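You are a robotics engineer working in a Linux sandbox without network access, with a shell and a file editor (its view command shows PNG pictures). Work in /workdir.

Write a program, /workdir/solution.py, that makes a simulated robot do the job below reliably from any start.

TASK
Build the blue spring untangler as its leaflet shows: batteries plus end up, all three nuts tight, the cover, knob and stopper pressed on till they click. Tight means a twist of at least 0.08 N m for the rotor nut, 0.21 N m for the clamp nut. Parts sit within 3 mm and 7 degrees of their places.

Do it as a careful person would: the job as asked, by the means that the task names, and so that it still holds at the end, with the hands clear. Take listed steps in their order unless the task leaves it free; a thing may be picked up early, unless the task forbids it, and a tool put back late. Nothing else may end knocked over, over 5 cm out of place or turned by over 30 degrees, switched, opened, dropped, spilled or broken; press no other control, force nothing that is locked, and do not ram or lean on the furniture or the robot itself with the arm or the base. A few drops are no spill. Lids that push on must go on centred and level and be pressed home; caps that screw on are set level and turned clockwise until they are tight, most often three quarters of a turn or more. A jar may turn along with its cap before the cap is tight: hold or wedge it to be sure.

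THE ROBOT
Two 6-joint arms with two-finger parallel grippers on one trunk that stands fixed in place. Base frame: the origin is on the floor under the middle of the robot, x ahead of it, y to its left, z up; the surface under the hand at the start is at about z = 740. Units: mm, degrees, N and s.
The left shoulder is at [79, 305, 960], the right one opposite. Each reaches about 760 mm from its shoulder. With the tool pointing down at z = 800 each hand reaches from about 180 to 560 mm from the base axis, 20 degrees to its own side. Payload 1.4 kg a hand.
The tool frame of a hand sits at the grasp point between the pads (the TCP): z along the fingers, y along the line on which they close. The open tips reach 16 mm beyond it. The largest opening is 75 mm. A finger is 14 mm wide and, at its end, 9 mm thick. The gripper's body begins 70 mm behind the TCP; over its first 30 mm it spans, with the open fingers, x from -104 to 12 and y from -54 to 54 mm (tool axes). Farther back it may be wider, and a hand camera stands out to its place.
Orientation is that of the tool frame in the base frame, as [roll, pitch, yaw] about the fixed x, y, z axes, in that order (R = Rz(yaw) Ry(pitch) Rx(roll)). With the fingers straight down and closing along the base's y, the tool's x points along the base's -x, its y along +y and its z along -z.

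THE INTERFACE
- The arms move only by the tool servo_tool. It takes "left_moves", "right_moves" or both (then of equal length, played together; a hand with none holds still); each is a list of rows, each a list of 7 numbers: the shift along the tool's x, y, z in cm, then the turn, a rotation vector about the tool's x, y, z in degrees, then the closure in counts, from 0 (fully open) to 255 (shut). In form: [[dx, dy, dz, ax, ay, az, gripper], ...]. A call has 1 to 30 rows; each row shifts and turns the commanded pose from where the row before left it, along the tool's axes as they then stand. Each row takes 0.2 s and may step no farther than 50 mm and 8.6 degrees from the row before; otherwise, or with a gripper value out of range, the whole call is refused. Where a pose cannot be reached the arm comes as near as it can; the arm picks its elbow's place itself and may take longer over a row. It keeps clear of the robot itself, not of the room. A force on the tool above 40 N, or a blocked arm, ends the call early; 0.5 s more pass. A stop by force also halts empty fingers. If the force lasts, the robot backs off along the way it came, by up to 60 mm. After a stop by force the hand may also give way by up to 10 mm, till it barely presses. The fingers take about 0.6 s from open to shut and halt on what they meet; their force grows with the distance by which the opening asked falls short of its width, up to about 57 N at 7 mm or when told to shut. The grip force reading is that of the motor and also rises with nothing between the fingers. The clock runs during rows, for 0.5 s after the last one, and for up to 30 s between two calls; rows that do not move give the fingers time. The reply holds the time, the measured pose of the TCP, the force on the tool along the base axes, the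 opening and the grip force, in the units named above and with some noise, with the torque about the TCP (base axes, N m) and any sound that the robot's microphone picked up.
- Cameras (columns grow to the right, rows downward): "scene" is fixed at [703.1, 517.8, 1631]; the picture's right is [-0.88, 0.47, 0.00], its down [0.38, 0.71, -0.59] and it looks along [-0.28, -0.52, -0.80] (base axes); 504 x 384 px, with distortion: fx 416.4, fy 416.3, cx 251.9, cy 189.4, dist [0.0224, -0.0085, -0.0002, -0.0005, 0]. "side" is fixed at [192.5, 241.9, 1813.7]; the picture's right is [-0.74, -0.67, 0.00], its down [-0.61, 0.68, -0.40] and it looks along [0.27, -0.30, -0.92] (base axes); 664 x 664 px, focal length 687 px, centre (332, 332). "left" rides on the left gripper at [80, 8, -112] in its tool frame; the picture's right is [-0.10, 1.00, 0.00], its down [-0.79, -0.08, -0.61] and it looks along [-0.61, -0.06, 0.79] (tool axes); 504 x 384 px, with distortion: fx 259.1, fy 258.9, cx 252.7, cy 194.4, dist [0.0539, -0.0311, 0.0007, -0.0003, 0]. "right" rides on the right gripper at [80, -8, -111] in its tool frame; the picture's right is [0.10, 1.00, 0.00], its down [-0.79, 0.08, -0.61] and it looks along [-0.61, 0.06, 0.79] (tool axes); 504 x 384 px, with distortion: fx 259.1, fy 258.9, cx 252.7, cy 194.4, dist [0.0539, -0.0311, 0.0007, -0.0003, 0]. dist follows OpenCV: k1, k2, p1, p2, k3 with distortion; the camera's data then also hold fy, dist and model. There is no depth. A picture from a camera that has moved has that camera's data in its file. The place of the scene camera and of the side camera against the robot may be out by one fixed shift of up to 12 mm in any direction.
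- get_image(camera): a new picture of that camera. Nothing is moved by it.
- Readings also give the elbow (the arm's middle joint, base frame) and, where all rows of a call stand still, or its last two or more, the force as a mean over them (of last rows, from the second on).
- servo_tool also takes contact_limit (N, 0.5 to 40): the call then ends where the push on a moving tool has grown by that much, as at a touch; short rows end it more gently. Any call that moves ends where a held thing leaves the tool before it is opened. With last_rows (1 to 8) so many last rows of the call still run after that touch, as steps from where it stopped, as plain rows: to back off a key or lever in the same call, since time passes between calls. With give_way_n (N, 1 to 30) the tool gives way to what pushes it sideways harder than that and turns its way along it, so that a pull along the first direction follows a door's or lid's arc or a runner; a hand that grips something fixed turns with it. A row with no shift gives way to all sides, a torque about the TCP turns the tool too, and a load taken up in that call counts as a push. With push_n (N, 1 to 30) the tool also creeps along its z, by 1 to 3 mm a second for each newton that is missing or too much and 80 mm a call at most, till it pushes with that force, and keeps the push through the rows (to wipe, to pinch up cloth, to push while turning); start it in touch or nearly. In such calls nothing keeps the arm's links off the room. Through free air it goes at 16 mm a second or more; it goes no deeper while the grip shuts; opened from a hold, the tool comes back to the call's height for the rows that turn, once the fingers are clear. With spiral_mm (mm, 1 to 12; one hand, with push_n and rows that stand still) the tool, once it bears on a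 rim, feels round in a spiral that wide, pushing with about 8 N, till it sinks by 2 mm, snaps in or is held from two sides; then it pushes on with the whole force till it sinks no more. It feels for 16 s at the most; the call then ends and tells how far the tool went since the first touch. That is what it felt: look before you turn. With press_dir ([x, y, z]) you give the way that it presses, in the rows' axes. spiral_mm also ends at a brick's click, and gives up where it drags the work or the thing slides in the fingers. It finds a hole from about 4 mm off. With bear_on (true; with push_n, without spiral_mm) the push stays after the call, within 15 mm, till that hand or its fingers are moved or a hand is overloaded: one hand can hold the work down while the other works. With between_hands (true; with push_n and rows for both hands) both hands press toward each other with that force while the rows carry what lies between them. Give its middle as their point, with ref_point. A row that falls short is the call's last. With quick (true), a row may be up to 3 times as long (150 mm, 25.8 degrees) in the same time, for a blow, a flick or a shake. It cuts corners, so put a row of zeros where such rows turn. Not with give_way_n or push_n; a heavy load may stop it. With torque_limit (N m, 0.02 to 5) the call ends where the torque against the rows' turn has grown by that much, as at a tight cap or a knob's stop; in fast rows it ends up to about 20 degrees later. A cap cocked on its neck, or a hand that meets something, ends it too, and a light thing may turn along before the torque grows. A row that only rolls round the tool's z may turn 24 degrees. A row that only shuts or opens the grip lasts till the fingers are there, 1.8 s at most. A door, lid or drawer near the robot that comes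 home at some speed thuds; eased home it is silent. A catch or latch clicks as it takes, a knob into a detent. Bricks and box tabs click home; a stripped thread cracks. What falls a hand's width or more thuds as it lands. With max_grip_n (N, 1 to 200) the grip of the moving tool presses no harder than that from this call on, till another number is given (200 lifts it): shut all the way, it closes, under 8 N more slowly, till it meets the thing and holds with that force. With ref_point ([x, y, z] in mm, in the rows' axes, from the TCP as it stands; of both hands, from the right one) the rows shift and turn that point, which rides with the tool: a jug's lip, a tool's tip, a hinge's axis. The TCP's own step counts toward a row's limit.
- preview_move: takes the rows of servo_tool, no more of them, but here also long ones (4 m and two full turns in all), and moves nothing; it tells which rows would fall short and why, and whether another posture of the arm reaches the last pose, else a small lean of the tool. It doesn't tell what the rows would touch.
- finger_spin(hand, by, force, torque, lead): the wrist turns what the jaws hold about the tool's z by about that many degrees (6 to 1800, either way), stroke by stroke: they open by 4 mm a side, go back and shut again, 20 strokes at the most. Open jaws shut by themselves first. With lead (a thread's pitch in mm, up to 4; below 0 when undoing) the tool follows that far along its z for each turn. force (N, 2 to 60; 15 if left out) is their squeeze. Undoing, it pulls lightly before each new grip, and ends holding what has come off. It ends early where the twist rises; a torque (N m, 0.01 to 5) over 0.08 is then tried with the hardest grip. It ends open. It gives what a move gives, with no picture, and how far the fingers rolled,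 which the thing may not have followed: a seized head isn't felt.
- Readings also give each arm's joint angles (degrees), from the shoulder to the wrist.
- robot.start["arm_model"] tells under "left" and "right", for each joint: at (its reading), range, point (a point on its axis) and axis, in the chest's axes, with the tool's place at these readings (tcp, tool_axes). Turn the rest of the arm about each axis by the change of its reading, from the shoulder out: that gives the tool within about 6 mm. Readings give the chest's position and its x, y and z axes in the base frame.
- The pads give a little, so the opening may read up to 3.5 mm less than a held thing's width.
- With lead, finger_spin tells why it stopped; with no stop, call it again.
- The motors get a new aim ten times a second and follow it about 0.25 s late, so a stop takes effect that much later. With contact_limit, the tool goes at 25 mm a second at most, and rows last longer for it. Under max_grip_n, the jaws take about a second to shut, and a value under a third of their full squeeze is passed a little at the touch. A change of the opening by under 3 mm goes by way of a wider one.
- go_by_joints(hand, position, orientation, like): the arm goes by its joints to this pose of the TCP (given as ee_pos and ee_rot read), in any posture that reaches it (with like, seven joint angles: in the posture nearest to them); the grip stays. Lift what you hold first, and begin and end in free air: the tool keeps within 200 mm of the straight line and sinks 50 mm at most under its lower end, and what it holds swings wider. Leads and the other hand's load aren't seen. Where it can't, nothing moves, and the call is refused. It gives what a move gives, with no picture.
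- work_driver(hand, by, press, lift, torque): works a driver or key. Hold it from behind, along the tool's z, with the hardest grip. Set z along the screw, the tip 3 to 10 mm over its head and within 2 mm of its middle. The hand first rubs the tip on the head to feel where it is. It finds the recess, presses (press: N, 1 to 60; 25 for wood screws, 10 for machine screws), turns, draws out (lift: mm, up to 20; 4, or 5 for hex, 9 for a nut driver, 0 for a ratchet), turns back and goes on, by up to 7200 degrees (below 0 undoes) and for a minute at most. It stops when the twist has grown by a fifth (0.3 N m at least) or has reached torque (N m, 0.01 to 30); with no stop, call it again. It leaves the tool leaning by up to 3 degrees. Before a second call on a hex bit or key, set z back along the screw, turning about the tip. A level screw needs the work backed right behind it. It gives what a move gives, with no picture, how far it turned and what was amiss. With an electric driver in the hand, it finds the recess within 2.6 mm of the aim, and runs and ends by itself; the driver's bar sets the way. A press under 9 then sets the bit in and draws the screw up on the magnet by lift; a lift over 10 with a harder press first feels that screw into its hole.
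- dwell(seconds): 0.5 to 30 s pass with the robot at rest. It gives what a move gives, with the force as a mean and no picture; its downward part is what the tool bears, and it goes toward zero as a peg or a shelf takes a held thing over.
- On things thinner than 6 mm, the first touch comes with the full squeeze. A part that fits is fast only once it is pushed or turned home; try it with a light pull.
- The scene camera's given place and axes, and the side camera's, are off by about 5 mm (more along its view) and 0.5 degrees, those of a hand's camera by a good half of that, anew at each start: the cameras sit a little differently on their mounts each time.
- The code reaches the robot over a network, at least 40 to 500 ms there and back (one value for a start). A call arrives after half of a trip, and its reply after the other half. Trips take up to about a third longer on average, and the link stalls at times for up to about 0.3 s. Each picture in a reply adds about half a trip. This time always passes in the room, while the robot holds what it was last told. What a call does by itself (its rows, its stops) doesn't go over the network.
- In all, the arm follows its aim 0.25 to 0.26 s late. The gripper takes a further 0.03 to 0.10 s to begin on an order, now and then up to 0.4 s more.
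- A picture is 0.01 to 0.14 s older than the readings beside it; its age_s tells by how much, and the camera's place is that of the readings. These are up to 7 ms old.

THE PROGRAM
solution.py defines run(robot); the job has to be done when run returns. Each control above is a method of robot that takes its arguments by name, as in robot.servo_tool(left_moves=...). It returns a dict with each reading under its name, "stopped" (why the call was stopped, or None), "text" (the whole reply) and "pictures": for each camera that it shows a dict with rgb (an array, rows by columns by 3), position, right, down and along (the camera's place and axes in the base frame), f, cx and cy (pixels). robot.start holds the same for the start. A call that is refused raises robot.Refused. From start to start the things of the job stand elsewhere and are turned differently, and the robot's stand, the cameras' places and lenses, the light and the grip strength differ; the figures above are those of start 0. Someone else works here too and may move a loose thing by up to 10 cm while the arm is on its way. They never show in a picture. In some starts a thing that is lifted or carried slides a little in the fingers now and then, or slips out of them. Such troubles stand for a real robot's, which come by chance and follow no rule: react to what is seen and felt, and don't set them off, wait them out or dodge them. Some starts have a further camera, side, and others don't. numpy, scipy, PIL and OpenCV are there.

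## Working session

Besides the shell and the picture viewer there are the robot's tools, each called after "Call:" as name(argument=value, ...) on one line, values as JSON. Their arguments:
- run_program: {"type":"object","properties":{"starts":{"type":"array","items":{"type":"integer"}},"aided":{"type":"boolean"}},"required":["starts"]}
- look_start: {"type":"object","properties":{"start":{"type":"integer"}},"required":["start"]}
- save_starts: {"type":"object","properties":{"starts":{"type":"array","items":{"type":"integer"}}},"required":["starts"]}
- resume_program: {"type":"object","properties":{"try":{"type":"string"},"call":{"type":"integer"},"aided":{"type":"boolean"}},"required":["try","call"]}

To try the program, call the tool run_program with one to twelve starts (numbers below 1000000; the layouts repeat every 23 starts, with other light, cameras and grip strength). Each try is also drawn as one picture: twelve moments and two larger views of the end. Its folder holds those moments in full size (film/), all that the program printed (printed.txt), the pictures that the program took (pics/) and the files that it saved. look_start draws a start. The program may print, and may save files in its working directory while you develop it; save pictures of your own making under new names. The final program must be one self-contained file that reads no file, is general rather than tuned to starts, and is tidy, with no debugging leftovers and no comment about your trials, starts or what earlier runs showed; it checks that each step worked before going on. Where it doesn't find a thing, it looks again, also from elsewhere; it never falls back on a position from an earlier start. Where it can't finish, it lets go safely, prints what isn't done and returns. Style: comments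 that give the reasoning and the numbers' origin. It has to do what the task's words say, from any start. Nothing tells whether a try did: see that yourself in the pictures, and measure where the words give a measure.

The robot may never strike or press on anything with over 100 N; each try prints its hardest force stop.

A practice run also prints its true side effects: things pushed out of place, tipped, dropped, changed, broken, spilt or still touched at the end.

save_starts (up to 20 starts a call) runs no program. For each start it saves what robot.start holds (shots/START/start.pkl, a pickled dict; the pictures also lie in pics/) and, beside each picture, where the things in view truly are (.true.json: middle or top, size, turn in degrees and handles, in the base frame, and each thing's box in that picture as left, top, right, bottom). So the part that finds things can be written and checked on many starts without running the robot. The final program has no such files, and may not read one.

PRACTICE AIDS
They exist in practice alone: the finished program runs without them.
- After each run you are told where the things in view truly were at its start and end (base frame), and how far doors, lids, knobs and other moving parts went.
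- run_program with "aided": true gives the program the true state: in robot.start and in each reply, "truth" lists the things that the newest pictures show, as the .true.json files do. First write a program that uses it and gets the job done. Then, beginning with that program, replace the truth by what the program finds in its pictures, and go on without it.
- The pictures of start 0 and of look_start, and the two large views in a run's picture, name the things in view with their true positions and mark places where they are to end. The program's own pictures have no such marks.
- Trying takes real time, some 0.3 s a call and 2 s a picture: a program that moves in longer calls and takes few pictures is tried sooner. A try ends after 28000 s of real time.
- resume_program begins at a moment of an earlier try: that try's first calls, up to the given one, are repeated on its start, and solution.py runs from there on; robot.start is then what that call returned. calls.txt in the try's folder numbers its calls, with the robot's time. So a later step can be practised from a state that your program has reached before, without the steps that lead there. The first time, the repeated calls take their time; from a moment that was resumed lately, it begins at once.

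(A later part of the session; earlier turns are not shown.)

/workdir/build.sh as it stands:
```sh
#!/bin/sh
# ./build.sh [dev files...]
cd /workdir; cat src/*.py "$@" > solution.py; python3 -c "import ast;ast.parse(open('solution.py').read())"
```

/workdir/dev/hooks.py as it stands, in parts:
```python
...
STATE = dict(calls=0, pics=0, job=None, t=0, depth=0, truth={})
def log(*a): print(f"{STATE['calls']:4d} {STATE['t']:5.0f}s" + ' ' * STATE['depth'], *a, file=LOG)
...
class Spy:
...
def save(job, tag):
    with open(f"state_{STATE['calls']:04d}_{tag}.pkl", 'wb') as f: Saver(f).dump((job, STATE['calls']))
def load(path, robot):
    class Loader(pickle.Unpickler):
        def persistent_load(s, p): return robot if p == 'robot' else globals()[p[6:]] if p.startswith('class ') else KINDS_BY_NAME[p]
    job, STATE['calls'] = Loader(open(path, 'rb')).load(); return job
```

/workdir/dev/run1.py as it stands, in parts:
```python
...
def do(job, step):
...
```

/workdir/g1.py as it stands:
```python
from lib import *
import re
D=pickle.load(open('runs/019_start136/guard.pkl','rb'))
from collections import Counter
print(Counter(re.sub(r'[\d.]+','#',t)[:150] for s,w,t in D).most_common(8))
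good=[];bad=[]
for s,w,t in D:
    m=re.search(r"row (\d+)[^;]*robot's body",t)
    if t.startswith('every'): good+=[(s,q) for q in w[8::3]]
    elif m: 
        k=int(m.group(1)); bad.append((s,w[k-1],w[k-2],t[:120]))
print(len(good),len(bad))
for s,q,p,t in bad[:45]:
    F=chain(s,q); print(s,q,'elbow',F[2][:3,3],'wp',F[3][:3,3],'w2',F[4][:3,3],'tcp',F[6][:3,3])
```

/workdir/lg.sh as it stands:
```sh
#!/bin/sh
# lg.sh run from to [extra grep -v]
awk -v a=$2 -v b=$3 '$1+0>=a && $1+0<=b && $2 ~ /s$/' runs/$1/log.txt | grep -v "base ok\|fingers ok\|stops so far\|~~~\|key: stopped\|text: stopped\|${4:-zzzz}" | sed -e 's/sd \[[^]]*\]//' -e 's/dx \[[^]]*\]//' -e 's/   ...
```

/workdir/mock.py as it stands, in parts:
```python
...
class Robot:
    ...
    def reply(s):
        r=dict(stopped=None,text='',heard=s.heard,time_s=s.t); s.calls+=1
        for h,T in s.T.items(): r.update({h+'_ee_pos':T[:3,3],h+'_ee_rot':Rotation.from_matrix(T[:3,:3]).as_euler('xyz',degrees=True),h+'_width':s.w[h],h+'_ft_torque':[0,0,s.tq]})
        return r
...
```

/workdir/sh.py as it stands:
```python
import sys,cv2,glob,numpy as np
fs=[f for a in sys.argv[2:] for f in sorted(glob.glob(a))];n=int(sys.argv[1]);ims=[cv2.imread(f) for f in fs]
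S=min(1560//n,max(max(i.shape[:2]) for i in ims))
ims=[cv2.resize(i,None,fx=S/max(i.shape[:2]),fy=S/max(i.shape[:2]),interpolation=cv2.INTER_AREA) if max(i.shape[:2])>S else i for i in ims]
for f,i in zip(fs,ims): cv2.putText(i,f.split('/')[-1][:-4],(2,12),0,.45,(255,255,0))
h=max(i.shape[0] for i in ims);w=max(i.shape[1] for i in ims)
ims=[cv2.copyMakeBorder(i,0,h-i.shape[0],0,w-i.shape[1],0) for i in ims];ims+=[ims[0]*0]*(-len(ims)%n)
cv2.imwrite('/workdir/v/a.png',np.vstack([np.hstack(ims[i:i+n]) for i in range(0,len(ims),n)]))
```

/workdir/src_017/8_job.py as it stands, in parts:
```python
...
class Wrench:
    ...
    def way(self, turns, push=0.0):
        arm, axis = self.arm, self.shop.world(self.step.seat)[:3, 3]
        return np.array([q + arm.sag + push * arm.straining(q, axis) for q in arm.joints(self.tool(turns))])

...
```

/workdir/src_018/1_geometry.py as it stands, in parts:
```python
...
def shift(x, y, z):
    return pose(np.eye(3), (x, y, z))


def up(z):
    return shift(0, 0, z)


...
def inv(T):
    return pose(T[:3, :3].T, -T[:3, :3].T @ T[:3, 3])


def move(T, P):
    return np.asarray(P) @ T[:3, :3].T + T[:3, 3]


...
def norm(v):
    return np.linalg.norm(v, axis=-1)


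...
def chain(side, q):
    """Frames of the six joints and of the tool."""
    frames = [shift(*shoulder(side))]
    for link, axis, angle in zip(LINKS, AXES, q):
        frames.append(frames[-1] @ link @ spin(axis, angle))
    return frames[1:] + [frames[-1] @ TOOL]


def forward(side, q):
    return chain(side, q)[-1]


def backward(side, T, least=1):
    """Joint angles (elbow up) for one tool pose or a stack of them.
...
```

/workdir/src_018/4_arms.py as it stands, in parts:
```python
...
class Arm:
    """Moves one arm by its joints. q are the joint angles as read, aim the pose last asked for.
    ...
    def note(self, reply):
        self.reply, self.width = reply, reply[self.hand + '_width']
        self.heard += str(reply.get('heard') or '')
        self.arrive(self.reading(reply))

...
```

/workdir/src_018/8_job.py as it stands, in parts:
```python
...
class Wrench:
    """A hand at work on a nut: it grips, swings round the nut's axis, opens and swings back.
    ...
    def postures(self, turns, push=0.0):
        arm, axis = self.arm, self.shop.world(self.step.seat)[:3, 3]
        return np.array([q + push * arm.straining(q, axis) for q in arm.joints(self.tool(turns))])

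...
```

```bash
cd /workdir && cat >> g1.py <<'EOF'
print()
def clouds(s,q):
    F=chain(s,q); T=F[-1]; jaw=shift(0,37,0)
    return [move(A,c) for A,c in zip((T@jaw,T@inv(jaw),T,F[2],F[3]),Arm.CLOUDS)]
def dist(P,b):
    g=np.maximum(np.array(b[::2])-P,P-np.array(b[1::2])); return (norm(np.maximum(g,0))+np.minimum(g.max(1),0))
B=(100,184,-435,435,838,884)
for s,q,p,t in bad:
    C=clouds(s,q); d=[dist(P,B) for P in C]; k=int(np.argmin([x.min() for x in d])); 
    print(np.round([x.min() for x in d]), np.round([dist(P,B).min() for P in clouds(s,p)]), C[k][d[k].argmin()], move(inv(forward(s,q)),C[k][d[k].argmin()]))
G=np.array([[dist(P,B).min() for P in clouds(s,q)] for s,q in good]); print(np.sort(G,0)[[0,2,5,10,20,40]])
q=np.array([64,26.5,90.4,49.3,-46.4,-75.7]); T=forward(-1,q)
for z in range(0,-120,-10):
    x=backward(-1,up(z)@T); print(z,(up(z)@T)[:3,3],x,np.round([dist(P,B).min() for P in clouds(-1,x)]))
EOF
python3 g1.py | sed -n '48,200p'
```

```text
[131.  78. -16.  -9. -21.] [140.  86. -12.  -7. -14.] [162.7 121.5 859.9] [ -73.2   20.2 -233.3]
[101. 130. -20. -17. -21.] [125. 150.  -1. -13. -22.] [145.  125.  859.2] [ -22.2   -9.8 -229.7]
[ 83.  66. -13.  27. -18.] [104.  85. -11.  27. -18.] [140.1  75.2 855.7] [ -12.7  -58.2 -169.8]
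[ 76. 117.  20. -10.  -9.] [ 88. 125.  24.  -5.  -8.] [171.7 -26.7 848.2] [  14.4  -45.8 -241.8]
[-17.   2. -22.  84.  36.] [ -7.  15. -22.  87.  38.] [142.9  29.1 862.2] [-112.    31.7  -59.4]
[-22.  59. -21.  71.   4.] [  2.  95.  -2. 106.  31.] [ 158.8 -324.3  859.7] [-81.   55.3 -34.5]
[ -8.  52. -20.  46. -23.] [13. 77.  7. 87. 17.] [ 161.  -192.2  861.4] [  -7.8   70.7 -189. ]
[-12.  71. -20.  10. -14.] [ 15. 107.   6.  52.  -7.] [ 157.5 -297.9  858.2] [ -72.6   56.  -100. ]
[161. 158.  13. -16. -21.] [169. 169.  22. -10. -17.] [162.6 -50.3 858.6] [   4.    46.8 -245.3]
[-10.  79. -19. -12. -17.] [ 18. 110.  11.  32.  -1.] [ 165.  -324.3  863. ] [  12.   56. -100.]
[ 31.  81. -22.  31. -18.] [ 44.  99. -14.  31. -18.] [161.8  87.4 861.9] [ -23.6   32.  -133.7]
[ 17.  85. -22.  19. -21.] [ 31. 103. -22.  19. -21.] [139.9 133.9 861.7] [ -76.    32.  -167.3]
[ 67.  76. -15.  79.  39.] [81. 85. -5. 79. 39.] [169.3   4.8 855.8] [  77.6   20.  -124. ]
[120.  95. -16. -14. -23.] [133. 103. -16. -14. -12.] [159.3 -50.4 861.1] [ -17.2  -46.7 -190. ]
[ 0. 90. -7. 18.  0.] [ 0. 89. -7. 22.  1.] [ 174.6 -311.4  844.5] [  12.    52.6 -100. ]
[-18.   5. -23.  67.   7.] [-16.   7. -23.  67.   7.] [ 147.8 -198.8  861.3] [-103.8   17.5  -54. ]
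[ 35. 100. -22. -11. -16.] [ 39. 107. -21.   1. -16.] [152.3 -68.6 861.5] [ -76.    16.3 -200. ]
[ 32.  73. -18.  43. -23.] [ 43.  86. -14.  43. -23.] [157.6 -75.3 860.9] [ -12.4   41.1 -130.1]
[  4.  51. -14.  23. -18.] [24. 83.  1. 68.  2.] [ 166.2 -189.8  860.2] [ -19.7   56.8 -207.6]
[ 39.  30. -23.  21. -13.] [ 53.  55. -20.  21. -13.] [153.1 173.8 861.3] [ -76.    17.2 -128.1]
[ 34.  44. -22.  -9. -16.] [ 34.  43. -21.  -2. -16.] [ 161.2 -172.2  861.6] [ -12.    10.  -197.7]
[83. 36. -4. 56. -1.] [103.  67.  -9.  92.  34.] [ 179.6 -263.4  845.1] [  49.6  -20.  -124. ]
[110. 153.  -3. -16. -22.] [120. 166.  10. -16. -22.] [133.2  44.3 859.9] [ -42.4   53.5 -239. ]
[-12.  62. -19.  75.  17.] [-10.  66. -19.  76.  18.] [ 157.6 -109.2  865.5] [-112.   56.  -54.]
[ 98. 152.  -7. -22. -22.] [100. 158.   1. -22. -19.] [ 156.  -180.3  860.3] [  -0.8   80.4 -194.7]
[ 42.  -8. -22.  74.  17.] [ 45.   3. -22.  74.  17.] [137.7 -74.4 860.3] [-112.   -44.9  -82.3]
[  3.  68. -20. -16. -22.] [ 10.  89. -10. -15. -22.] [137.2  60.4 860.2] [ -46.9  102.4 -255.9]
[ 45. 106.  10.   8.  22.] [ 47. 107.  10.   9.  24.] [ 192.2 -163.5  882.6] [  53.2   34.5 -191.1]
[114.  72.  16.  39.  -2.] [118.  73.  18.  39.   4.] [ 182.2 -135.4  858.7] [  33.1   16.  -191.3]
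[109. 127. -21. -20. -19.] [126. 148.  -8. -17. -12.] [155.8 136.6 859. ] [ -12.    17.7 -200. ]
[ 83.  86. -18.  24.  14.] [104. 104.  -5.  40.  28.] [163.3 247.6 866. ] [  92.    15.2 -124. ]
[112. 114. -21. -14. -18.] [124. 131. -14. -14. -18.] [157.3 100.9 859.2] [ -76.    -5.7 -200. ]
[127. 133.   6. -17. -19.] [129. 134.  10. -13. -19.] [ 160.2 -161.   857.5] [  27.7    0.5 -219.2]
[ 98.  48. -12.  95.  33.] [101.  49. -12.  99.  36.] [ 165.4 -144.7  850.4] [  92.  -20. -124.]
[ -8.  75. -20.  88.  32.] [  1.  90. -12.  89.  34.] [157.   83.5 858.3] [-112.    56.   -85.2]
[ 95.   1.  -2.  47. -18.] [128.  30.  31.  88.  23.] [165.8 190.  860.7] [ -99.   -61.5 -169.5]
[124. 111. -20. -23. -18.] [135. 120.  -6. -23. -16.] [134.9  20.1 861.4] [   2.3  -23.2 -221.3]
[ 74.  91.  -9. 106.  41.] [ 75.  91.  -8. 108.  43.] [174.6 238.1 850.8] [  92.    13.8 -100. ]
[ 69.  17. -21.  -6. -17.] [ 75.  23. -19.  -6. -15.] [157.  -18.1 859.2] [ -70.3   32.  -197.5]
[ 86.  60. -15.  16. -16.] [104.  69.  -4.  16. -16.] [ 130.4 -106.7  854.1] [ -64.6  -79.2 -155. ]
[126. 131. -15. -19. -21.] [146. 147.  -1. -15. -23.] [121.5 -27.  861.1] [  -5.5  -53.4 -258. ]
[ 72.  25. -19.  -5. -15.] [ 73.  25. -17.   3. -11.] [164.1 159.7 857.3] [ -12.   -32.  -182.7]
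[121. 133. -16. -15. -19.] [139. 155.   1. -15. -13.] [ 149.9 -171.9  857.3] [ -32.     2.2 -220.6]
[ 91.  36. -23.   5. -23.] [107.  49. -21.   5. -20.] [ 149.1 -113.2  861.2] [ -76.   -16.9 -180.3]
[107.  53. -22.  -7. -21.] [126.  66. -22.  -2. -21.] [ 135.8 -114.   859.7] [ -76.  -32. -200.]
[ 5. 95.  7. 83. 13.] [ 47. 108.  -2. 123.  53.] [188.6 308.2 837.9] [ 10.  62. -54.]
[168. 124.   8.  -8. -20.] [172. 126.  11.  -4. -20.] [150.2 104.8 864.4] [ -18.9  -38.6 -249.1]
[[-21.1 -21.  -22.7 -20.  -22.4]
 [-16.7  -5.6 -22.  -15.5 -21.4]
 [-13.4  -1.  -19.2   1.1 -18.5]
 [-11.9  14.2 -12.    3.3 -13.9]
 [ -6.2  21.3  -7.3  17.4  -7.3]
 [ 11.3  29.4  -1.6  28.2   3.9]]
0 [328.2  42.3 923.1] [ 64.   26.5  90.4  49.3 -46.4 -75.7] [130. 104.  38. 195. 136.]
-10 [328.2  42.3 913.1] [ 64.   27.   91.9  47.2 -46.4 -75.7] [125.  98.  28. 184. 126.]
-20 [328.2  42.3 903.1] [ 64.   27.7  93.4  45.2 -46.4 -75.7] [120.  93.  19. 174. 116.]
-30 [328.2  42.3 893.1] [ 64.   28.4  94.7  43.1 -46.4 -75.7] [116.  89.  11. 163. 106.]
-40 [328.2  42.3 883.1] [ 64.   29.1  96.   41.1 -46.4 -75.7] [113.  85.   8. 153.  96.]
-50 [328.2  42.3 873.1] [ 64.   29.9  97.1  39.1 -46.4 -75.7] [111.  83.   3. 142.  86.]
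-60 [328.2  42.3 863.1] [ 64.   30.8  98.2  37.2 -46.4 -75.7] [110.  82.  -7. 132.  76.]
-70 [328.2  42.3 853.1] [ 64.   31.8  99.2  35.2 -46.4 -75.7] [109.  82.  -9. 122.  66.]
-80 [328.2  42.3 843.1] [ 64.   32.8 100.1  33.3 -46.4 -75.7] [109.  82.  -9. 112.  56.]
-90 [328.2  42.3 833.1] [ 64.   33.9 100.9  31.4 -46.4 -75.7] [109.  82.  -9. 101.  46.]
-100 [328.2  42.3 823.1] [ 64.   35.1 101.6  29.5 -46.4 -75.7] [109.  82.  -1.  91.  36.]
-110 [328.2  42.3 813.1] [ 64.   36.3 102.2  27.7 -46.4 -75.7] [109.  82.   1.  82.  26.]
```

```bash
cd /workdir && cat > dev/res.py <<'EOF'

_send = Arm.send
def send(s, way, *a, **k):
    try: _send(s, way, *a, **k)
    finally:
        if STATE.get('loud'):
            T = forward(s.side, s.q); want = STATE['loud'](s)
            log(f"    send {len(way)} off {(T - want)[:3, 3]} w {s.width} F {s.reply[s.hand + '_wrist_force']} lag {np.round((way[-1] - s.q) * 10)}")
Arm.send = send
_strokes = Wrench.strokes
def strokes(w, n):
    def want(arm):
        P = w.postures(w.turns); return forward(arm.side, P[np.argmin(norm(P - arm.q))] - getattr(w, 'nosag', 0))
    STATE['loud'] = want
    try: return _strokes(w, n)
    finally: STATE['loud'] = None
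Wrench.strokes = strokes
def run(robot):
    robot = Spy(robot); job = load(RESUME, robot); STATE['limit'] = 1e9; STATE['start'] = 0
    for arm in job.arms: arm.note(robot.start)
    try:
        for k in STEPS: job.do(job.steps[k])
    except Exception as e: log(traceback.format_exc()[-900:]); print(repr(e))
    save(job, 'end')
EOF
cat > dev/cfg3.py <<'EOF'

LIMIT, FAILS, RECHECK = 1e9, -1, ()
RESUME, STEPS = '/workdir/runs/018_start125/state_0279_rotor_nut.pkl', [6]
EOF
./build.sh dev/hooks.py dev/cfg3.py dev/run1.py dev/res.py
```

```text
(no output)
```

Call:
resume_program(try="018_start125", call=279, aided=true)

```text
start 125: the program ran to its end; ended at 773 s after 34 calls; force stops 0; side effects: tangle base is still touched; tangle lock is still touched; picture: runs/020_start125/film.png
truly, at the start (base frame, mm): battery cell middle [558.0, 131.0, 765.0], turned -36.0 degrees; beater peg middle [614.0, -436.0, 756.0], turned -112.0 degrees; battery cell middle [593.0, 191.0, 765.0], turned -99.0 degrees; beater peg middle [464.0, -180.0, 756.0], turned 78.0 degrees; spacer ring middle [311.0, 218.0, 745.0], turned -64.0 degrees; beater rotor middle [412.0, 188.0, 748.0], turned -146.0 degrees; untangler drum middle [646.0, -326.0, 770.0], turned 51.0 degrees; outlet chute middle [458.0, -398.0, 754.0], turned -82.0 degrees; spring cup middle [403.0, 111.0, 759.0], turned -5.0 degrees; drum plate middle [570.0, -239.0, 744.0], turned 0.0 degrees; feed hopper middle [504.0, -205.0, 758.0], turned 62.0 degrees; battery cover middle [345.0, -31.0, 754.0], turned 32.0 degrees; speed knob middle [494.0, 176.0, 749.0], turned -125.0 degrees; rotor nut middle [354.0, -121.0, 749.0], turned -109.0 degrees; clamp nut middle [291.0, -217.0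, 748.0], turned -137.0 degrees; clamp nut middle [350.0, 43.0, 748.0], turned -16.0 degrees
truly, at the end (base frame, mm): battery cell middle [556.0, 6.0, 775.0], turned -62.0 degrees; beater peg middle [614.0, -436.0, 756.0], turned -112.0 degrees; battery cell middle [523.0, 6.0, 775.0], turned -112.0 degrees; beater peg middle [464.0, -180.0, 756.0], turned 78.0 degrees; spacer ring middle [535.0, -95.0, 801.0], turned -133.0 degrees; beater rotor middle [535.0, -95.0, 814.0], turned -91.0 degrees; untangler drum middle [646.0, -326.0, 770.0], turned 51.0 degrees; outlet chute middle [458.0, -398.0, 754.0], turned -82.0 degrees; spring cup middle [403.0, 111.0, 759.0], turned -5.0 degrees; drum plate middle [570.0, -239.0, 744.0], turned 0.0 degrees; feed hopper middle [504.0, -205.0, 758.0], turned 62.0 degrees; battery cover middle [544.0, 7.0, 794.0], turned 90.0 degrees; speed knob middle [454.0, -1.0, 777.0], turned 168.0 degrees; rotor nut middle [528.0, -130.0, 833.0], turned 164.0 degrees; clamp nut middle [291.0, -217.0, 748.0], turned -137.0 degrees; clamp nut middle [350.0, 43.0, 748.0], turned -16.0 degrees
the right arm stays 25 mm from where it is sent
SKIPPED Hopeless('the rotor nut would not go in')
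```

```bash
cd /workdir; ./lg.sh 020_start125 279 400 "settle calls" | cut -c1-170 | head -60; grep -n "key: heard" runs/018_start125/log.txt | head; cat runs/018_start125/printed.txt | head -20; sed -n '275,284p' runs/020_start125/calls.txt;  sed -n '275,284p' runs/018_start125/calls.txt
```

```text
 279 0s STEP 6 rotor nut cpu 1
 279 0s do rotor nut
 279 0s inspect rotor nut
 280 691s park left 
 281 696s travel right [ 30.6 22.6 117.3 21. 4.1 9.7] miss 3.3
 283 703s park right 
 284 709s travel left [-54.9 38.2 98.8 3.1 0.1 5.4] miss 3.7
 285 709s prove rotor nut 0.81 [-181.8 -25.7 0.7] lean 0.2 yaw 1.8 | err [-2.6 0.2 0.7] true tilt 0 yaw -19
 285 709s plan rotor nut rotor nut rotor nut right cost 4 2/-10>-90/-10 open 34/34 tcp [-1. 0. 27.] final True cpu 11
 285 709s take rotor nut 
 286 718s park left 
 288 724s travel right [ 27.1 41.4 89.6 57.6 3. -23.8] miss 1.9
 289 724s r part ok sh 0.87 pr 0.78 n 70 d 198 -> [-182. -26.1 0. ] lean 0.0 yaw 1.8 | err [-3.2 -0.1 0. ] true tilt 0 yaw -19
 291 727s r part ok sh 0.76 pr 0.65 n 82 d 172 -> [-181.9 -26.3 0.1] lean 0.1 yaw 1.8 | err [-3.2 -0.1 0.1] true tilt 0 yaw -19
 293 730s r part ok sh 0.86 pr 0.71 n 92 d 156 -> [-182.2 -26.1 0. ] lean 0.1 yaw 1.8 | err [-3.4 0.1 0. ] true tilt 0 yaw -19
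 294 732s grip 0 w 16.8 force 27.0
 296 736s r part ok sh 0.87 pr 0.76 n 68 d 157 -> [-182.3 -25.1 43. ] lean 0.1 yaw 1.9 | err [-3.5 -0.9 -0. ] true tilt 0 yaw -18
 296 736s insert rotor nut 
 297 743s travel right [ 16.6 57. 36.7 82.9 8.6 -106. ] miss 3.7
 297 743s watch 
 298 749s travel left [-39.6 6.8 126.1 -12.7 -0.1 5.5] miss 3.9
 298 749s align 3.0
 299 749s l part ok sh 0.70 pr 0.67 n 37 d 298 -> [ -1. 1.3 144.1] lean 0.7 yaw -90.3 | err [-1.4 1.1 -0.9] true tilt 0 yaw -110
 300 749s r part ok sh 0.55 pr 0.54 n 69 d 156 -> [ -1.8 1.4 144.1] lean 0.6 yaw -90.4 | err [-2.1 1.2 -0.9] true tilt 0 yaw -110
 300 749s r part BAD sh 0.54 pr 0.51 n 69 d 157 -> [ -1.8 1.4 144.1] lean 0.6 yaw -90.4 | err [-2.1 1.2 -0.9] true tilt 0 yaw -110
 301 754s align 1.5
 302 754s l part BAD sh 0.54 pr 0.46 n 37 d 316 -> [ 0.9 -0.9 93.5] lean 0.1 yaw -90.0 | err [-2.5 2. -1.5] true tilt 1 yaw -110
 302 754s l part ok sh 0.62 pr 0.50 n 34 d 316 -> [ 0.8 -3.8 88.3] lean 7.6 yaw -90.0 | err [-2.6 0.2 -6.7] true tilt 1 yaw -110
 303 754s r part BAD sh 0.38 pr 0.33 n 61 d 162 -> [ 0.7 -4.4 88.1] lean 7.6 yaw -90.2 | err [-2.7 -0.4 -7. ] true tilt 1 yaw -110
 303 754s r part BAD sh 0.46 pr 0.37 n 67 d 159 -> [ 0.7 -4.4 88.1] lean 7.6 yaw -90.2 | err [-2.7 -0.4 -7. ] true tilt 1 yaw -110
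 305 758s l part BAD sh 0.48 pr 0.44 n 50 d 310 -> [-0.4 1. 92.6] lean 0.4 yaw -89.8 | err [-1.8 1.9 -6.4] true tilt 8 yaw -109
 305 758s l part ok sh 0.58 pr 0.53 n 48 d 288 -> [ -0.6 29.9 114. ] lean 10.3 yaw -89.9 | err [-2. 29.1 14.8] true tilt 8 yaw -109
 306 758s r part BAD sh 0.44 pr 0.33 n 100 d 136 -> [ -0.9 29. 113.6] lean 10.5 yaw -90.1 | err [-2.2 28.3 14.4] true tilt 8 yaw -109
 306 758s r part BAD sh 0.42 pr 0.40 n 88 d 139 -> [ -0.9 29. 113.6] lean 10.5 yaw -90.1 | err [-2.2 28.3 14.4] true tilt 8 yaw -109
 308 762s l part BAD sh 0.49 pr 0.41 n 57 d 312 -> [-0.8 1.2 94.7] lean 0.1 yaw -90.0 | err [-2. 31.1 9.7] true tilt 2 yaw -109
 308 762s l part ok sh 0.56 pr 0.49 n 41 d 285 -> [ -0.8 35. 114.4] lean 15.4 yaw -90.0 | err [-1.9 62.6 29.1] true tilt 2 yaw -109
 309 762s r part BAD sh 0.30 pr 0.25 n 138 d 113 -> [ -0.8 34.4 114.6] lean 15.4 yaw -90.1 | err [-2. 62. 29.3] true tilt 2 yaw -109
 309 762s r part BAD sh 0.42 pr 0.36 n 143 d 109 -> [ -0.8 34.4 114.6] lean 15.4 yaw -90.1 | err [-2. 62. 29.3] true tilt 2 yaw -109
 313 773s SETBACK the right arm stays 25 mm from where it is sent
 313 773s SKIPPED Hopeless('the rotor nut would not go in')
218: 127   314s      key: heard snap
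293: 173   421s      key: heard snap
1345:1142  2936s      key: heard snap
the right arm stays 12 mm from where it is sent
the right arm stays 12 mm from where it is sent
the right arm stays 12 mm from where it is sent
the right arm stays 12 mm from where it is sent
the right arm stays 11 mm from where it is sent
SKIPPED Hopeless('the rotor nut would not go in')
Not done: rotor nut
cpu 430 1152 324 MB 294
275 676.3 s servo_tool
276 677.3 s servo_tool
277 681.6 s servo_tool
278 681.7 s get_image
279 682.0 s get_image
280 690.8 s servo_tool
281 696.3 s servo_tool
282 696.4 s get_image
283 703.4 s servo_tool
284 709.3 s servo_tool
275 676.6 s servo_tool
276 677.6 s servo_tool
277 681.9 s servo_tool
278 682.0 s get_image
279 682.2 s get_image
280 691.0 s servo_tool
281 696.4 s servo_tool
282 696.5 s get_image
283 704.7 s servo_tool
284 710.6 s servo_tool
```

View /workdir/runs/020_start125/film.png

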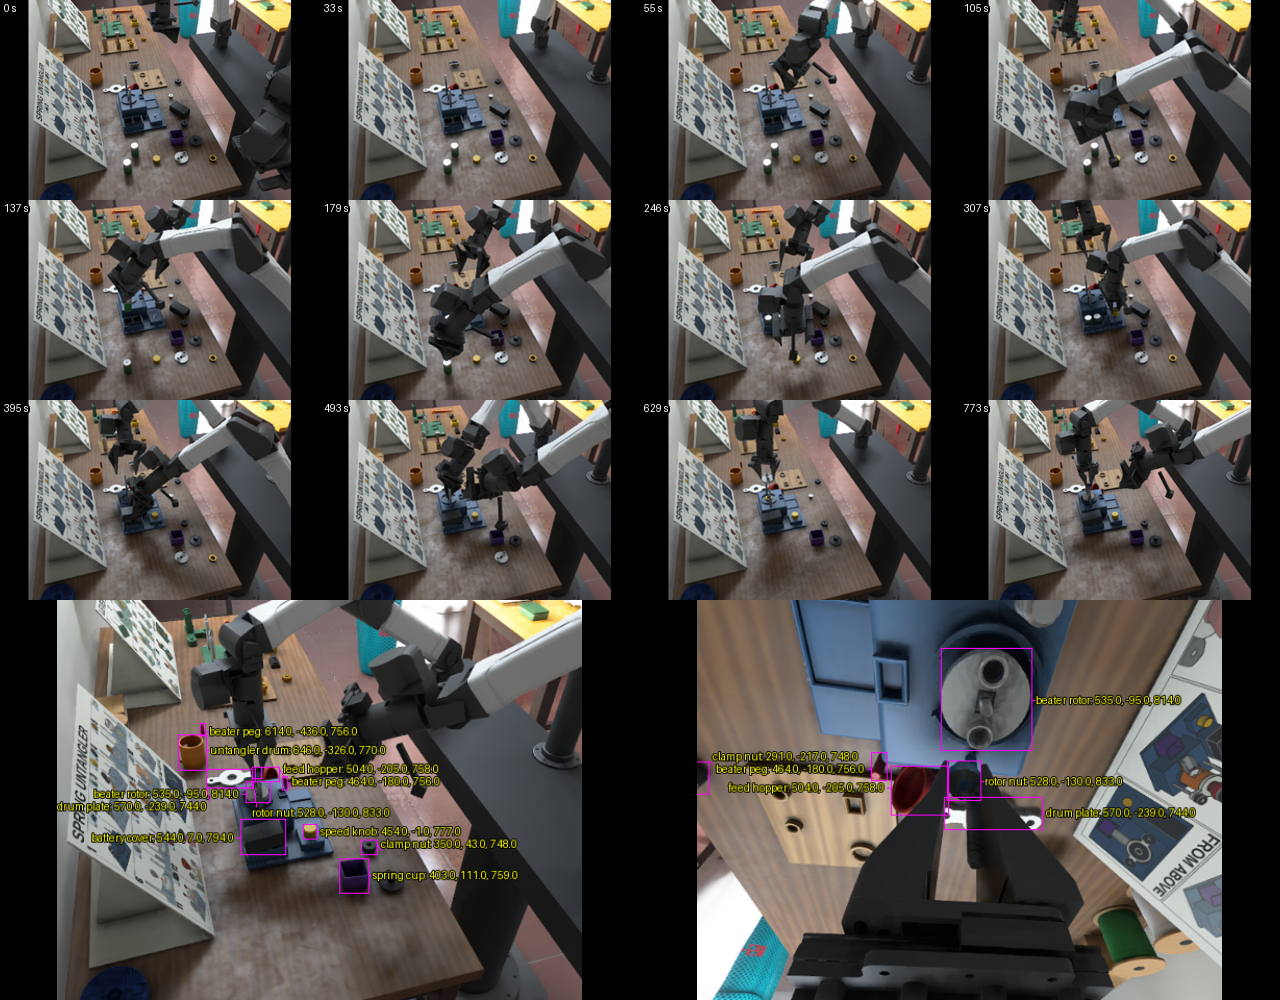

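```bash
cd /workdir && ls runs/020_start125/fits; python3 sh.py 4 runs/020_start125/fits/0296_part.jpg runs/020_start125/fits/0299_part.jpg runs/020_start125/fits/0300_part.jpg runs/020_start125/fits/0302_part.jpg runs/020_start125/fits/0303_part.jpg runs/020_start125/fits/0305_part.jpg runs/020_start125/fits/0293_part.jpg runs/020_start125/fits/0289_part.jpg; cat src/3_vision.py
```

```text
0282_base.jpg
0285_base.jpg
0289_base.jpg
0289_part.jpg
0291_base.jpg
0291_part.jpg
0293_base.jpg
0293_part.jpg
0296_base.jpg
0296_part.jpg
0299_base.jpg
0299_part.jpg
0300_base.jpg
0300_part.jpg
0302_base.jpg
0302_part.jpg
0303_part.jpg
0305_part.jpg
0306_part.jpg
0308_part.jpg
0309_part.jpg


# ---------------------------------------------------------------- laying shapes on pictures

def camera_pose(picture):
    u, _, v = np.linalg.svd(np.c_[picture['right'], picture['down'], picture['along']])
    return pose(u @ v, picture['position'])


class View:
    """One picture with its lens. T is the camera's pose; hidden marks the pixels that are not to be used."""

    def __init__(self, picture):
        self.rgb, self.T = picture['rgb'], camera_pose(picture)
        self.f = np.array([picture['f'], picture.get('fy', picture['f'])])
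        self.c = np.array([picture['cx'], picture['cy']])
        self.dist = np.array(picture.get('dist', np.zeros(5)), float)
        self.size = np.array(self.rgb.shape[1::-1])
        self.hidden = np.zeros(self.rgb.shape[:2], np.uint8)
        # the root evens out edges in light and in shade; differences of hue count double
        root = np.sqrt(cv2.GaussianBlur(self.rgb.astype(np.float32), (0, 0), 0.55) + 8) * 12
        grey = root.mean(2, keepdims=True)
        self.img = grey * 0.7 + (root - grey) * 1.6

    def pixel(self, P):
        """Pixels of points given in the camera's frame."""
        depth = np.maximum(P[..., 2], 1.0)
        x, y = P[..., 0] / depth, P[..., 1] / depth
        k1, k2, p1, p2, k3 = self.dist
        r = np.minimum(x * x + y * y, 2.0)
        g = 1 + r * (k1 + r * (k2 + r * k3))
        return np.stack([x * g + 2 * p1 * x * y + p2 * (r + 2 * x * x),
                         y * g + p1 * (r + 2 * y * y) + 2 * p2 * x * y], -1) * self.f + self.c

    def rays(self, uv):
        """Directions in the camera's frame through pixels."""
        uv = np.atleast_2d(uv).astype(float)
        d = np.c_[(uv - self.c) / self.f, np.ones(len(uv))]
        for _ in range(3):
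            d[:, :2] += (uv - self.pixel(d * 100)) / self.f
        return d

    def on_plane(self, uv, z):
        d = self.rays(uv) @ self.T[:3, :3].T
        return self.T[:3, 3] + d * ((z - self.T[2, 3]) / np.minimum(d[:, 2], -1e-3))[:, None]

    def free(self, uv):
        u, v = np.clip(uv + 0.5, 0, self.size - 1).astype(int).T
        return ((uv > 2) & (uv < self.size - 3)).all(1) & (self.hidden[v, u] == 0)

    def outline(self, mesh, grow=0, values=1):
        """Mask of a mesh given in the camera's frame, grown by so many pixels; each face may have its own value."""
        mask, values, depth = np.zeros_like(self.hidden), np.ones(len(mesh.F), int) * values, mesh.V[mesh.F, 2]
        corners = np.clip(self.pixel(mesh.V) * 16, -1e5, 1e5).round().astype(np.int32)[mesh.F]
        faces = np.flatnonzero(((mesh.N * mesh.V[mesh.F[:, 0]]).sum(1) < 0) & (depth > 5).all(1))
        for k in faces[np.argsort(-depth[faces].mean(1))]:
            cv2.fillConvexPoly(mask, corners[k], int(values[k]), 8, 4)
        return cv2.dilate(mask, cv2.getStructuringElement(cv2.MORPH_ELLIPSE, (2 * grow + 1,) * 2)) if grow else mask


def sample(img, uv):
    uv = uv.astype(np.float32)
    return cv2.remap(img, uv[..., 0], uv[..., 1], cv2.INTER_LINEAR, borderMode=cv2.BORDER_REPLICATE)


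class Scene:
    """The triangles of a mesh (camera frame) that face the camera, ready for rays."""

    def __init__(self, mesh):
        tri = mesh.V[mesh.F]
        self.faces = np.flatnonzero(((mesh.N * tri[:, 0]).sum(1) < 0) & (tri[..., 2] > 5).all(1))
        tri, self.N = tri[self.faces], mesh.N[self.faces]
        self.offset, flat = (self.N * tri[:, 0]).sum(1), tri[..., :2] / tri[..., 2:]
        self.low, self.high = flat.min(1), flat.max(1)
        self.sides = np.cross(tri, np.roll(tri, -1, 1)).transpose(1, 2, 0).astype(np.float32)

    def cast(self, P):
        """For rays through the points P: the first face met (-1: none) and how far along that is (1: at P)."""
        face, far, flat = np.full(len(P), -1), np.full(len(P), np.inf), P[:, :2] / P[:, 2:]
        for rows in np.array_split(np.argsort(flat[:, 0]), 1 + len(P) // 150) if len(P) else ():
            near = np.flatnonzero(((self.high > flat[rows].min(0)) & (self.low < flat[rows].max(0))).all(1))
            i, k = np.nonzero((P[rows].astype(np.float32) @ self.sides[..., near] <= 0).all(0))
            i, k = rows[i], near[k]
            t = self.offset[k] / np.minimum((P[i] * self.N[k]).sum(1), -1e-9)
            order = np.argsort(-t)
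            face[i[order]], far[i[order]] = self.faces[k[order]], t[order]
        return face, far


class Edges:
    """The points on a mesh's edges that the camera sees, with the brighter side where that is known.

    T is the mesh's pose in the camera's frame, others a Scene of what else is there, step the spacing in pixels.
    """

    def __init__(self, view, mesh, T, others=None, step=3.0):
        seen = mesh.at(T)
        front = (seen.N * seen.V[seen.F[:, 0]]).sum(1) < 0
        left, right = front[mesh.E[:, 2]], front[mesh.E[:, 3]]
        A, B = seen.V[mesh.E[(left != right) | (left & right & mesh.crease), :2].T]
        length = np.minimum(norm(view.pixel(A) - view.pixel(B)), 600) * (np.minimum(A[:, 2], B[:, 2]) > 20)
        at = np.arange(step / 2, length.sum(), step)
        k = np.searchsorted(np.cumsum(length), at)
        C = B[k] + (A - B)[k] * ((np.cumsum(length)[k] - at) / length[k])[:, None]
        own, ok = Scene(seen), view.free(view.pixel(C))
        ok[ok] = (1 - own.cast(C[ok])[1]) * norm(C[ok]) < 0.6
        C = C[ok]
        self.P, self.along = move(inv(T), C), unit((B - A)[k[ok]] @ T[:3, :3])
        uv, n, _ = self.frame(view, T)

        def beside(pixels):
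            return view.rays(np.vstack([uv + pixels * n, uv - pixels * n])) * np.tile(C[:, 2:], (2, 1))

        # light comes from above: a level face is about twice as bright as an upright one of the same stuff
        face = own.cast(beside(0.7))[0].reshape(2, -1)
        level = seen.N[face] @ view.T[2, :3]
        a, b = mesh.tone[face] * (0.5 + 0.5 * np.clip(level, -0.4, 1))
        inner = (face >= 0).all(0) & (mesh.stuff[face[0]] == mesh.stuff[face[1]])
        clear = np.abs(a - b) > 0.2 * np.maximum(a, b)
        self.sign = np.sign(a - b) * (inner & clear & (a * b > 0))
        self.weight = np.select([~inner, a < 0, a * b == 0, clear, level.max(0) > 0.9], [1, 0, 0.6, 1, 0], 0.3)
        if others:
            # close beside something that stands in front, it is that thing's edge that would be found
            self.weight *= ((1 - others.cast(beside(1.8))[1].reshape(2, -1)) * C[:, 2] < 2.5).all(0)
        self.__dict__ = {name: column[self.weight > 0] for name, column in vars(self).items()}

    def frame(self, view, T):
        """Pixels, the edges' normals in the picture, and the shift along them per mm of the mesh's axes."""
        C = move(T, self.P)
        uv = view.pixel(C)
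        G = np.stack([view.pixel(C + 0.1 * axis) - uv for axis in T[:3, :3].T], 2) * 10
        n = unit(np.einsum('nij,nj->ni', G, self.along))[:, ::-1] * [-1, 1]
        return uv, n, np.einsum('ni,nij->nj', n, G)

    def peaks(self, view, uv, n, reach):
        """Along each normal: the offsets (px) of the sharpest changes of colour, and their strengths."""
        s = np.arange(-reach - 1, reach + 1.01, 0.5)
        line = uv[:, None] + s[None, :, None] * n[:, None]
        profile = sum(sample(view.img, line + k * (n[:, None, ::-1] * [1, -1])) for k in (-1.2, 0, 1.2)) / 3
        step = profile[:, 2:] - profile[:, :-2]
        g = norm(step) * (step.sum(2) * self.sign[:, None] >= 0)
        a, b, c = g[:, :-2], g[:, 1:-1], g[:, 2:]
        peak = (b > a) & (b >= c)
        return s[2:-2] + 0.25 * (a - c) / np.minimum(a - 2 * b + c, -1e-6) * peak, b * peak


class Fit:
    """The pose T of a mesh in the camera's frame that lays its edges on the picture's.

    expected and doubt (a covariance) say where it should be; the search begins at start, sigmas pixels wide.
    H is the information that the picture gave, count the number of edge points, share the part of them that
    found an edge, and proof that share with weak edges counting less.
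    """

    def __init__(self, view, mesh, expected, doubt, others=None, start=None, sigmas=(3, 2, 1.2, 0.7), step=3.0):
        self.T, self.H = expected if start is None else start, np.zeros((6, 6))
        self.share = self.proof = self.count = 0
        prior = np.linalg.inv(doubt)
        for turn, sigma in enumerate(sigmas):
            if turn % 2 == 0:
                edges = Edges(view, mesh, self.T, others, step)
            if len(edges.P) < 8:
                return
            uv, n, G = edges.frame(view, self.T)
            where, power = edges.peaks(view, uv, n, math.ceil(2.5 * sigma))
            like = power ** 2 / (power ** 2 + 25) * np.sqrt(power / 10)
            J, gap, x = np.c_[G, np.cross(edges.P, G)], untwist(inv(expected) @ self.T), np.zeros(6)
            for k in range(5):
                miss = where - (J @ x)[:, None]
                w = like * np.exp(-0.5 * (miss / (sigma * (1 - 0.08 * k))) ** 2)
                mass = w.sum(1)
                # neighbouring points err together, hence one pixel for each and not the 0.3 that they scatter
                weight = mass / (mass + 0.3) * edges.weight * step / 3 / max(sigma, 1.0)
                H = J.T @ (J * weight[:, None])
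                x += np.linalg.solve(H + prior, J.T @ (weight * (w * miss).sum(1) / (mass + 1e-9)) - prior @ (gap + x))
            self.T = self.T @ twist(x)
        found = (power * (np.abs(miss) < 0.9)).max(1)
        self.H, self.count = H, len(found)
        self.share = np.average(found > 2.5, weights=edges.weight)
        self.proof = np.average(found ** 2 / (found ** 2 + 16), weights=edges.weight)


def best_shift(view, mesh, T, reach, others=None):
    """The pose T as seen with the camera turned (by up to reach px) so that most edges lie on edges of their direction."""
    edges = Edges(view, mesh, T, others, 4.0)
    if len(edges.P) < 8:
        return T
    if not hasattr(view, 'steep'):
        soft = cv2.GaussianBlur(view.img, (0, 0), 0.8)
        gx, gy = cv2.Sobel(soft, -1, 1, 0, scale=0.125), cv2.Sobel(soft, -1, 0, 1, scale=0.125)
        g = [norm(gx * math.cos(a) + gy * math.sin(a)) for a in np.arange(8) * math.pi / 8]
        g = [np.maximum(g[k] - g[k - 4], 0) for k in range(8)]
        view.steep = np.array([cv2.GaussianBlur(x / (x + 4) * (view.hidden == 0), (0, 0), 1.0) for x in g], np.float32)
    uv, n, _ = edges.frame(view, T)
    padded, side = np.pad(view.steep, ((0, 0), (reach, reach), (reach, reach))), 2 * reach + 1
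    score = np.zeros((side, side), np.float32)
    for k, (u, v) in zip(np.round(np.arctan2(n[:, 1], n[:, 0]) / (math.pi / 8)).astype(int) % 8, uv.round().astype(int)):
        score += padded[k, v:v + side, u:u + side]
    v, u = np.unravel_index(np.argmax(score), score.shape)
    a, b = unit(view.rays([uv.mean(0), uv.mean(0) + (u - reach, v - reach)]))
    return twist(np.r_[0, 0, 0, np.cross(a, b)]) @ T
```

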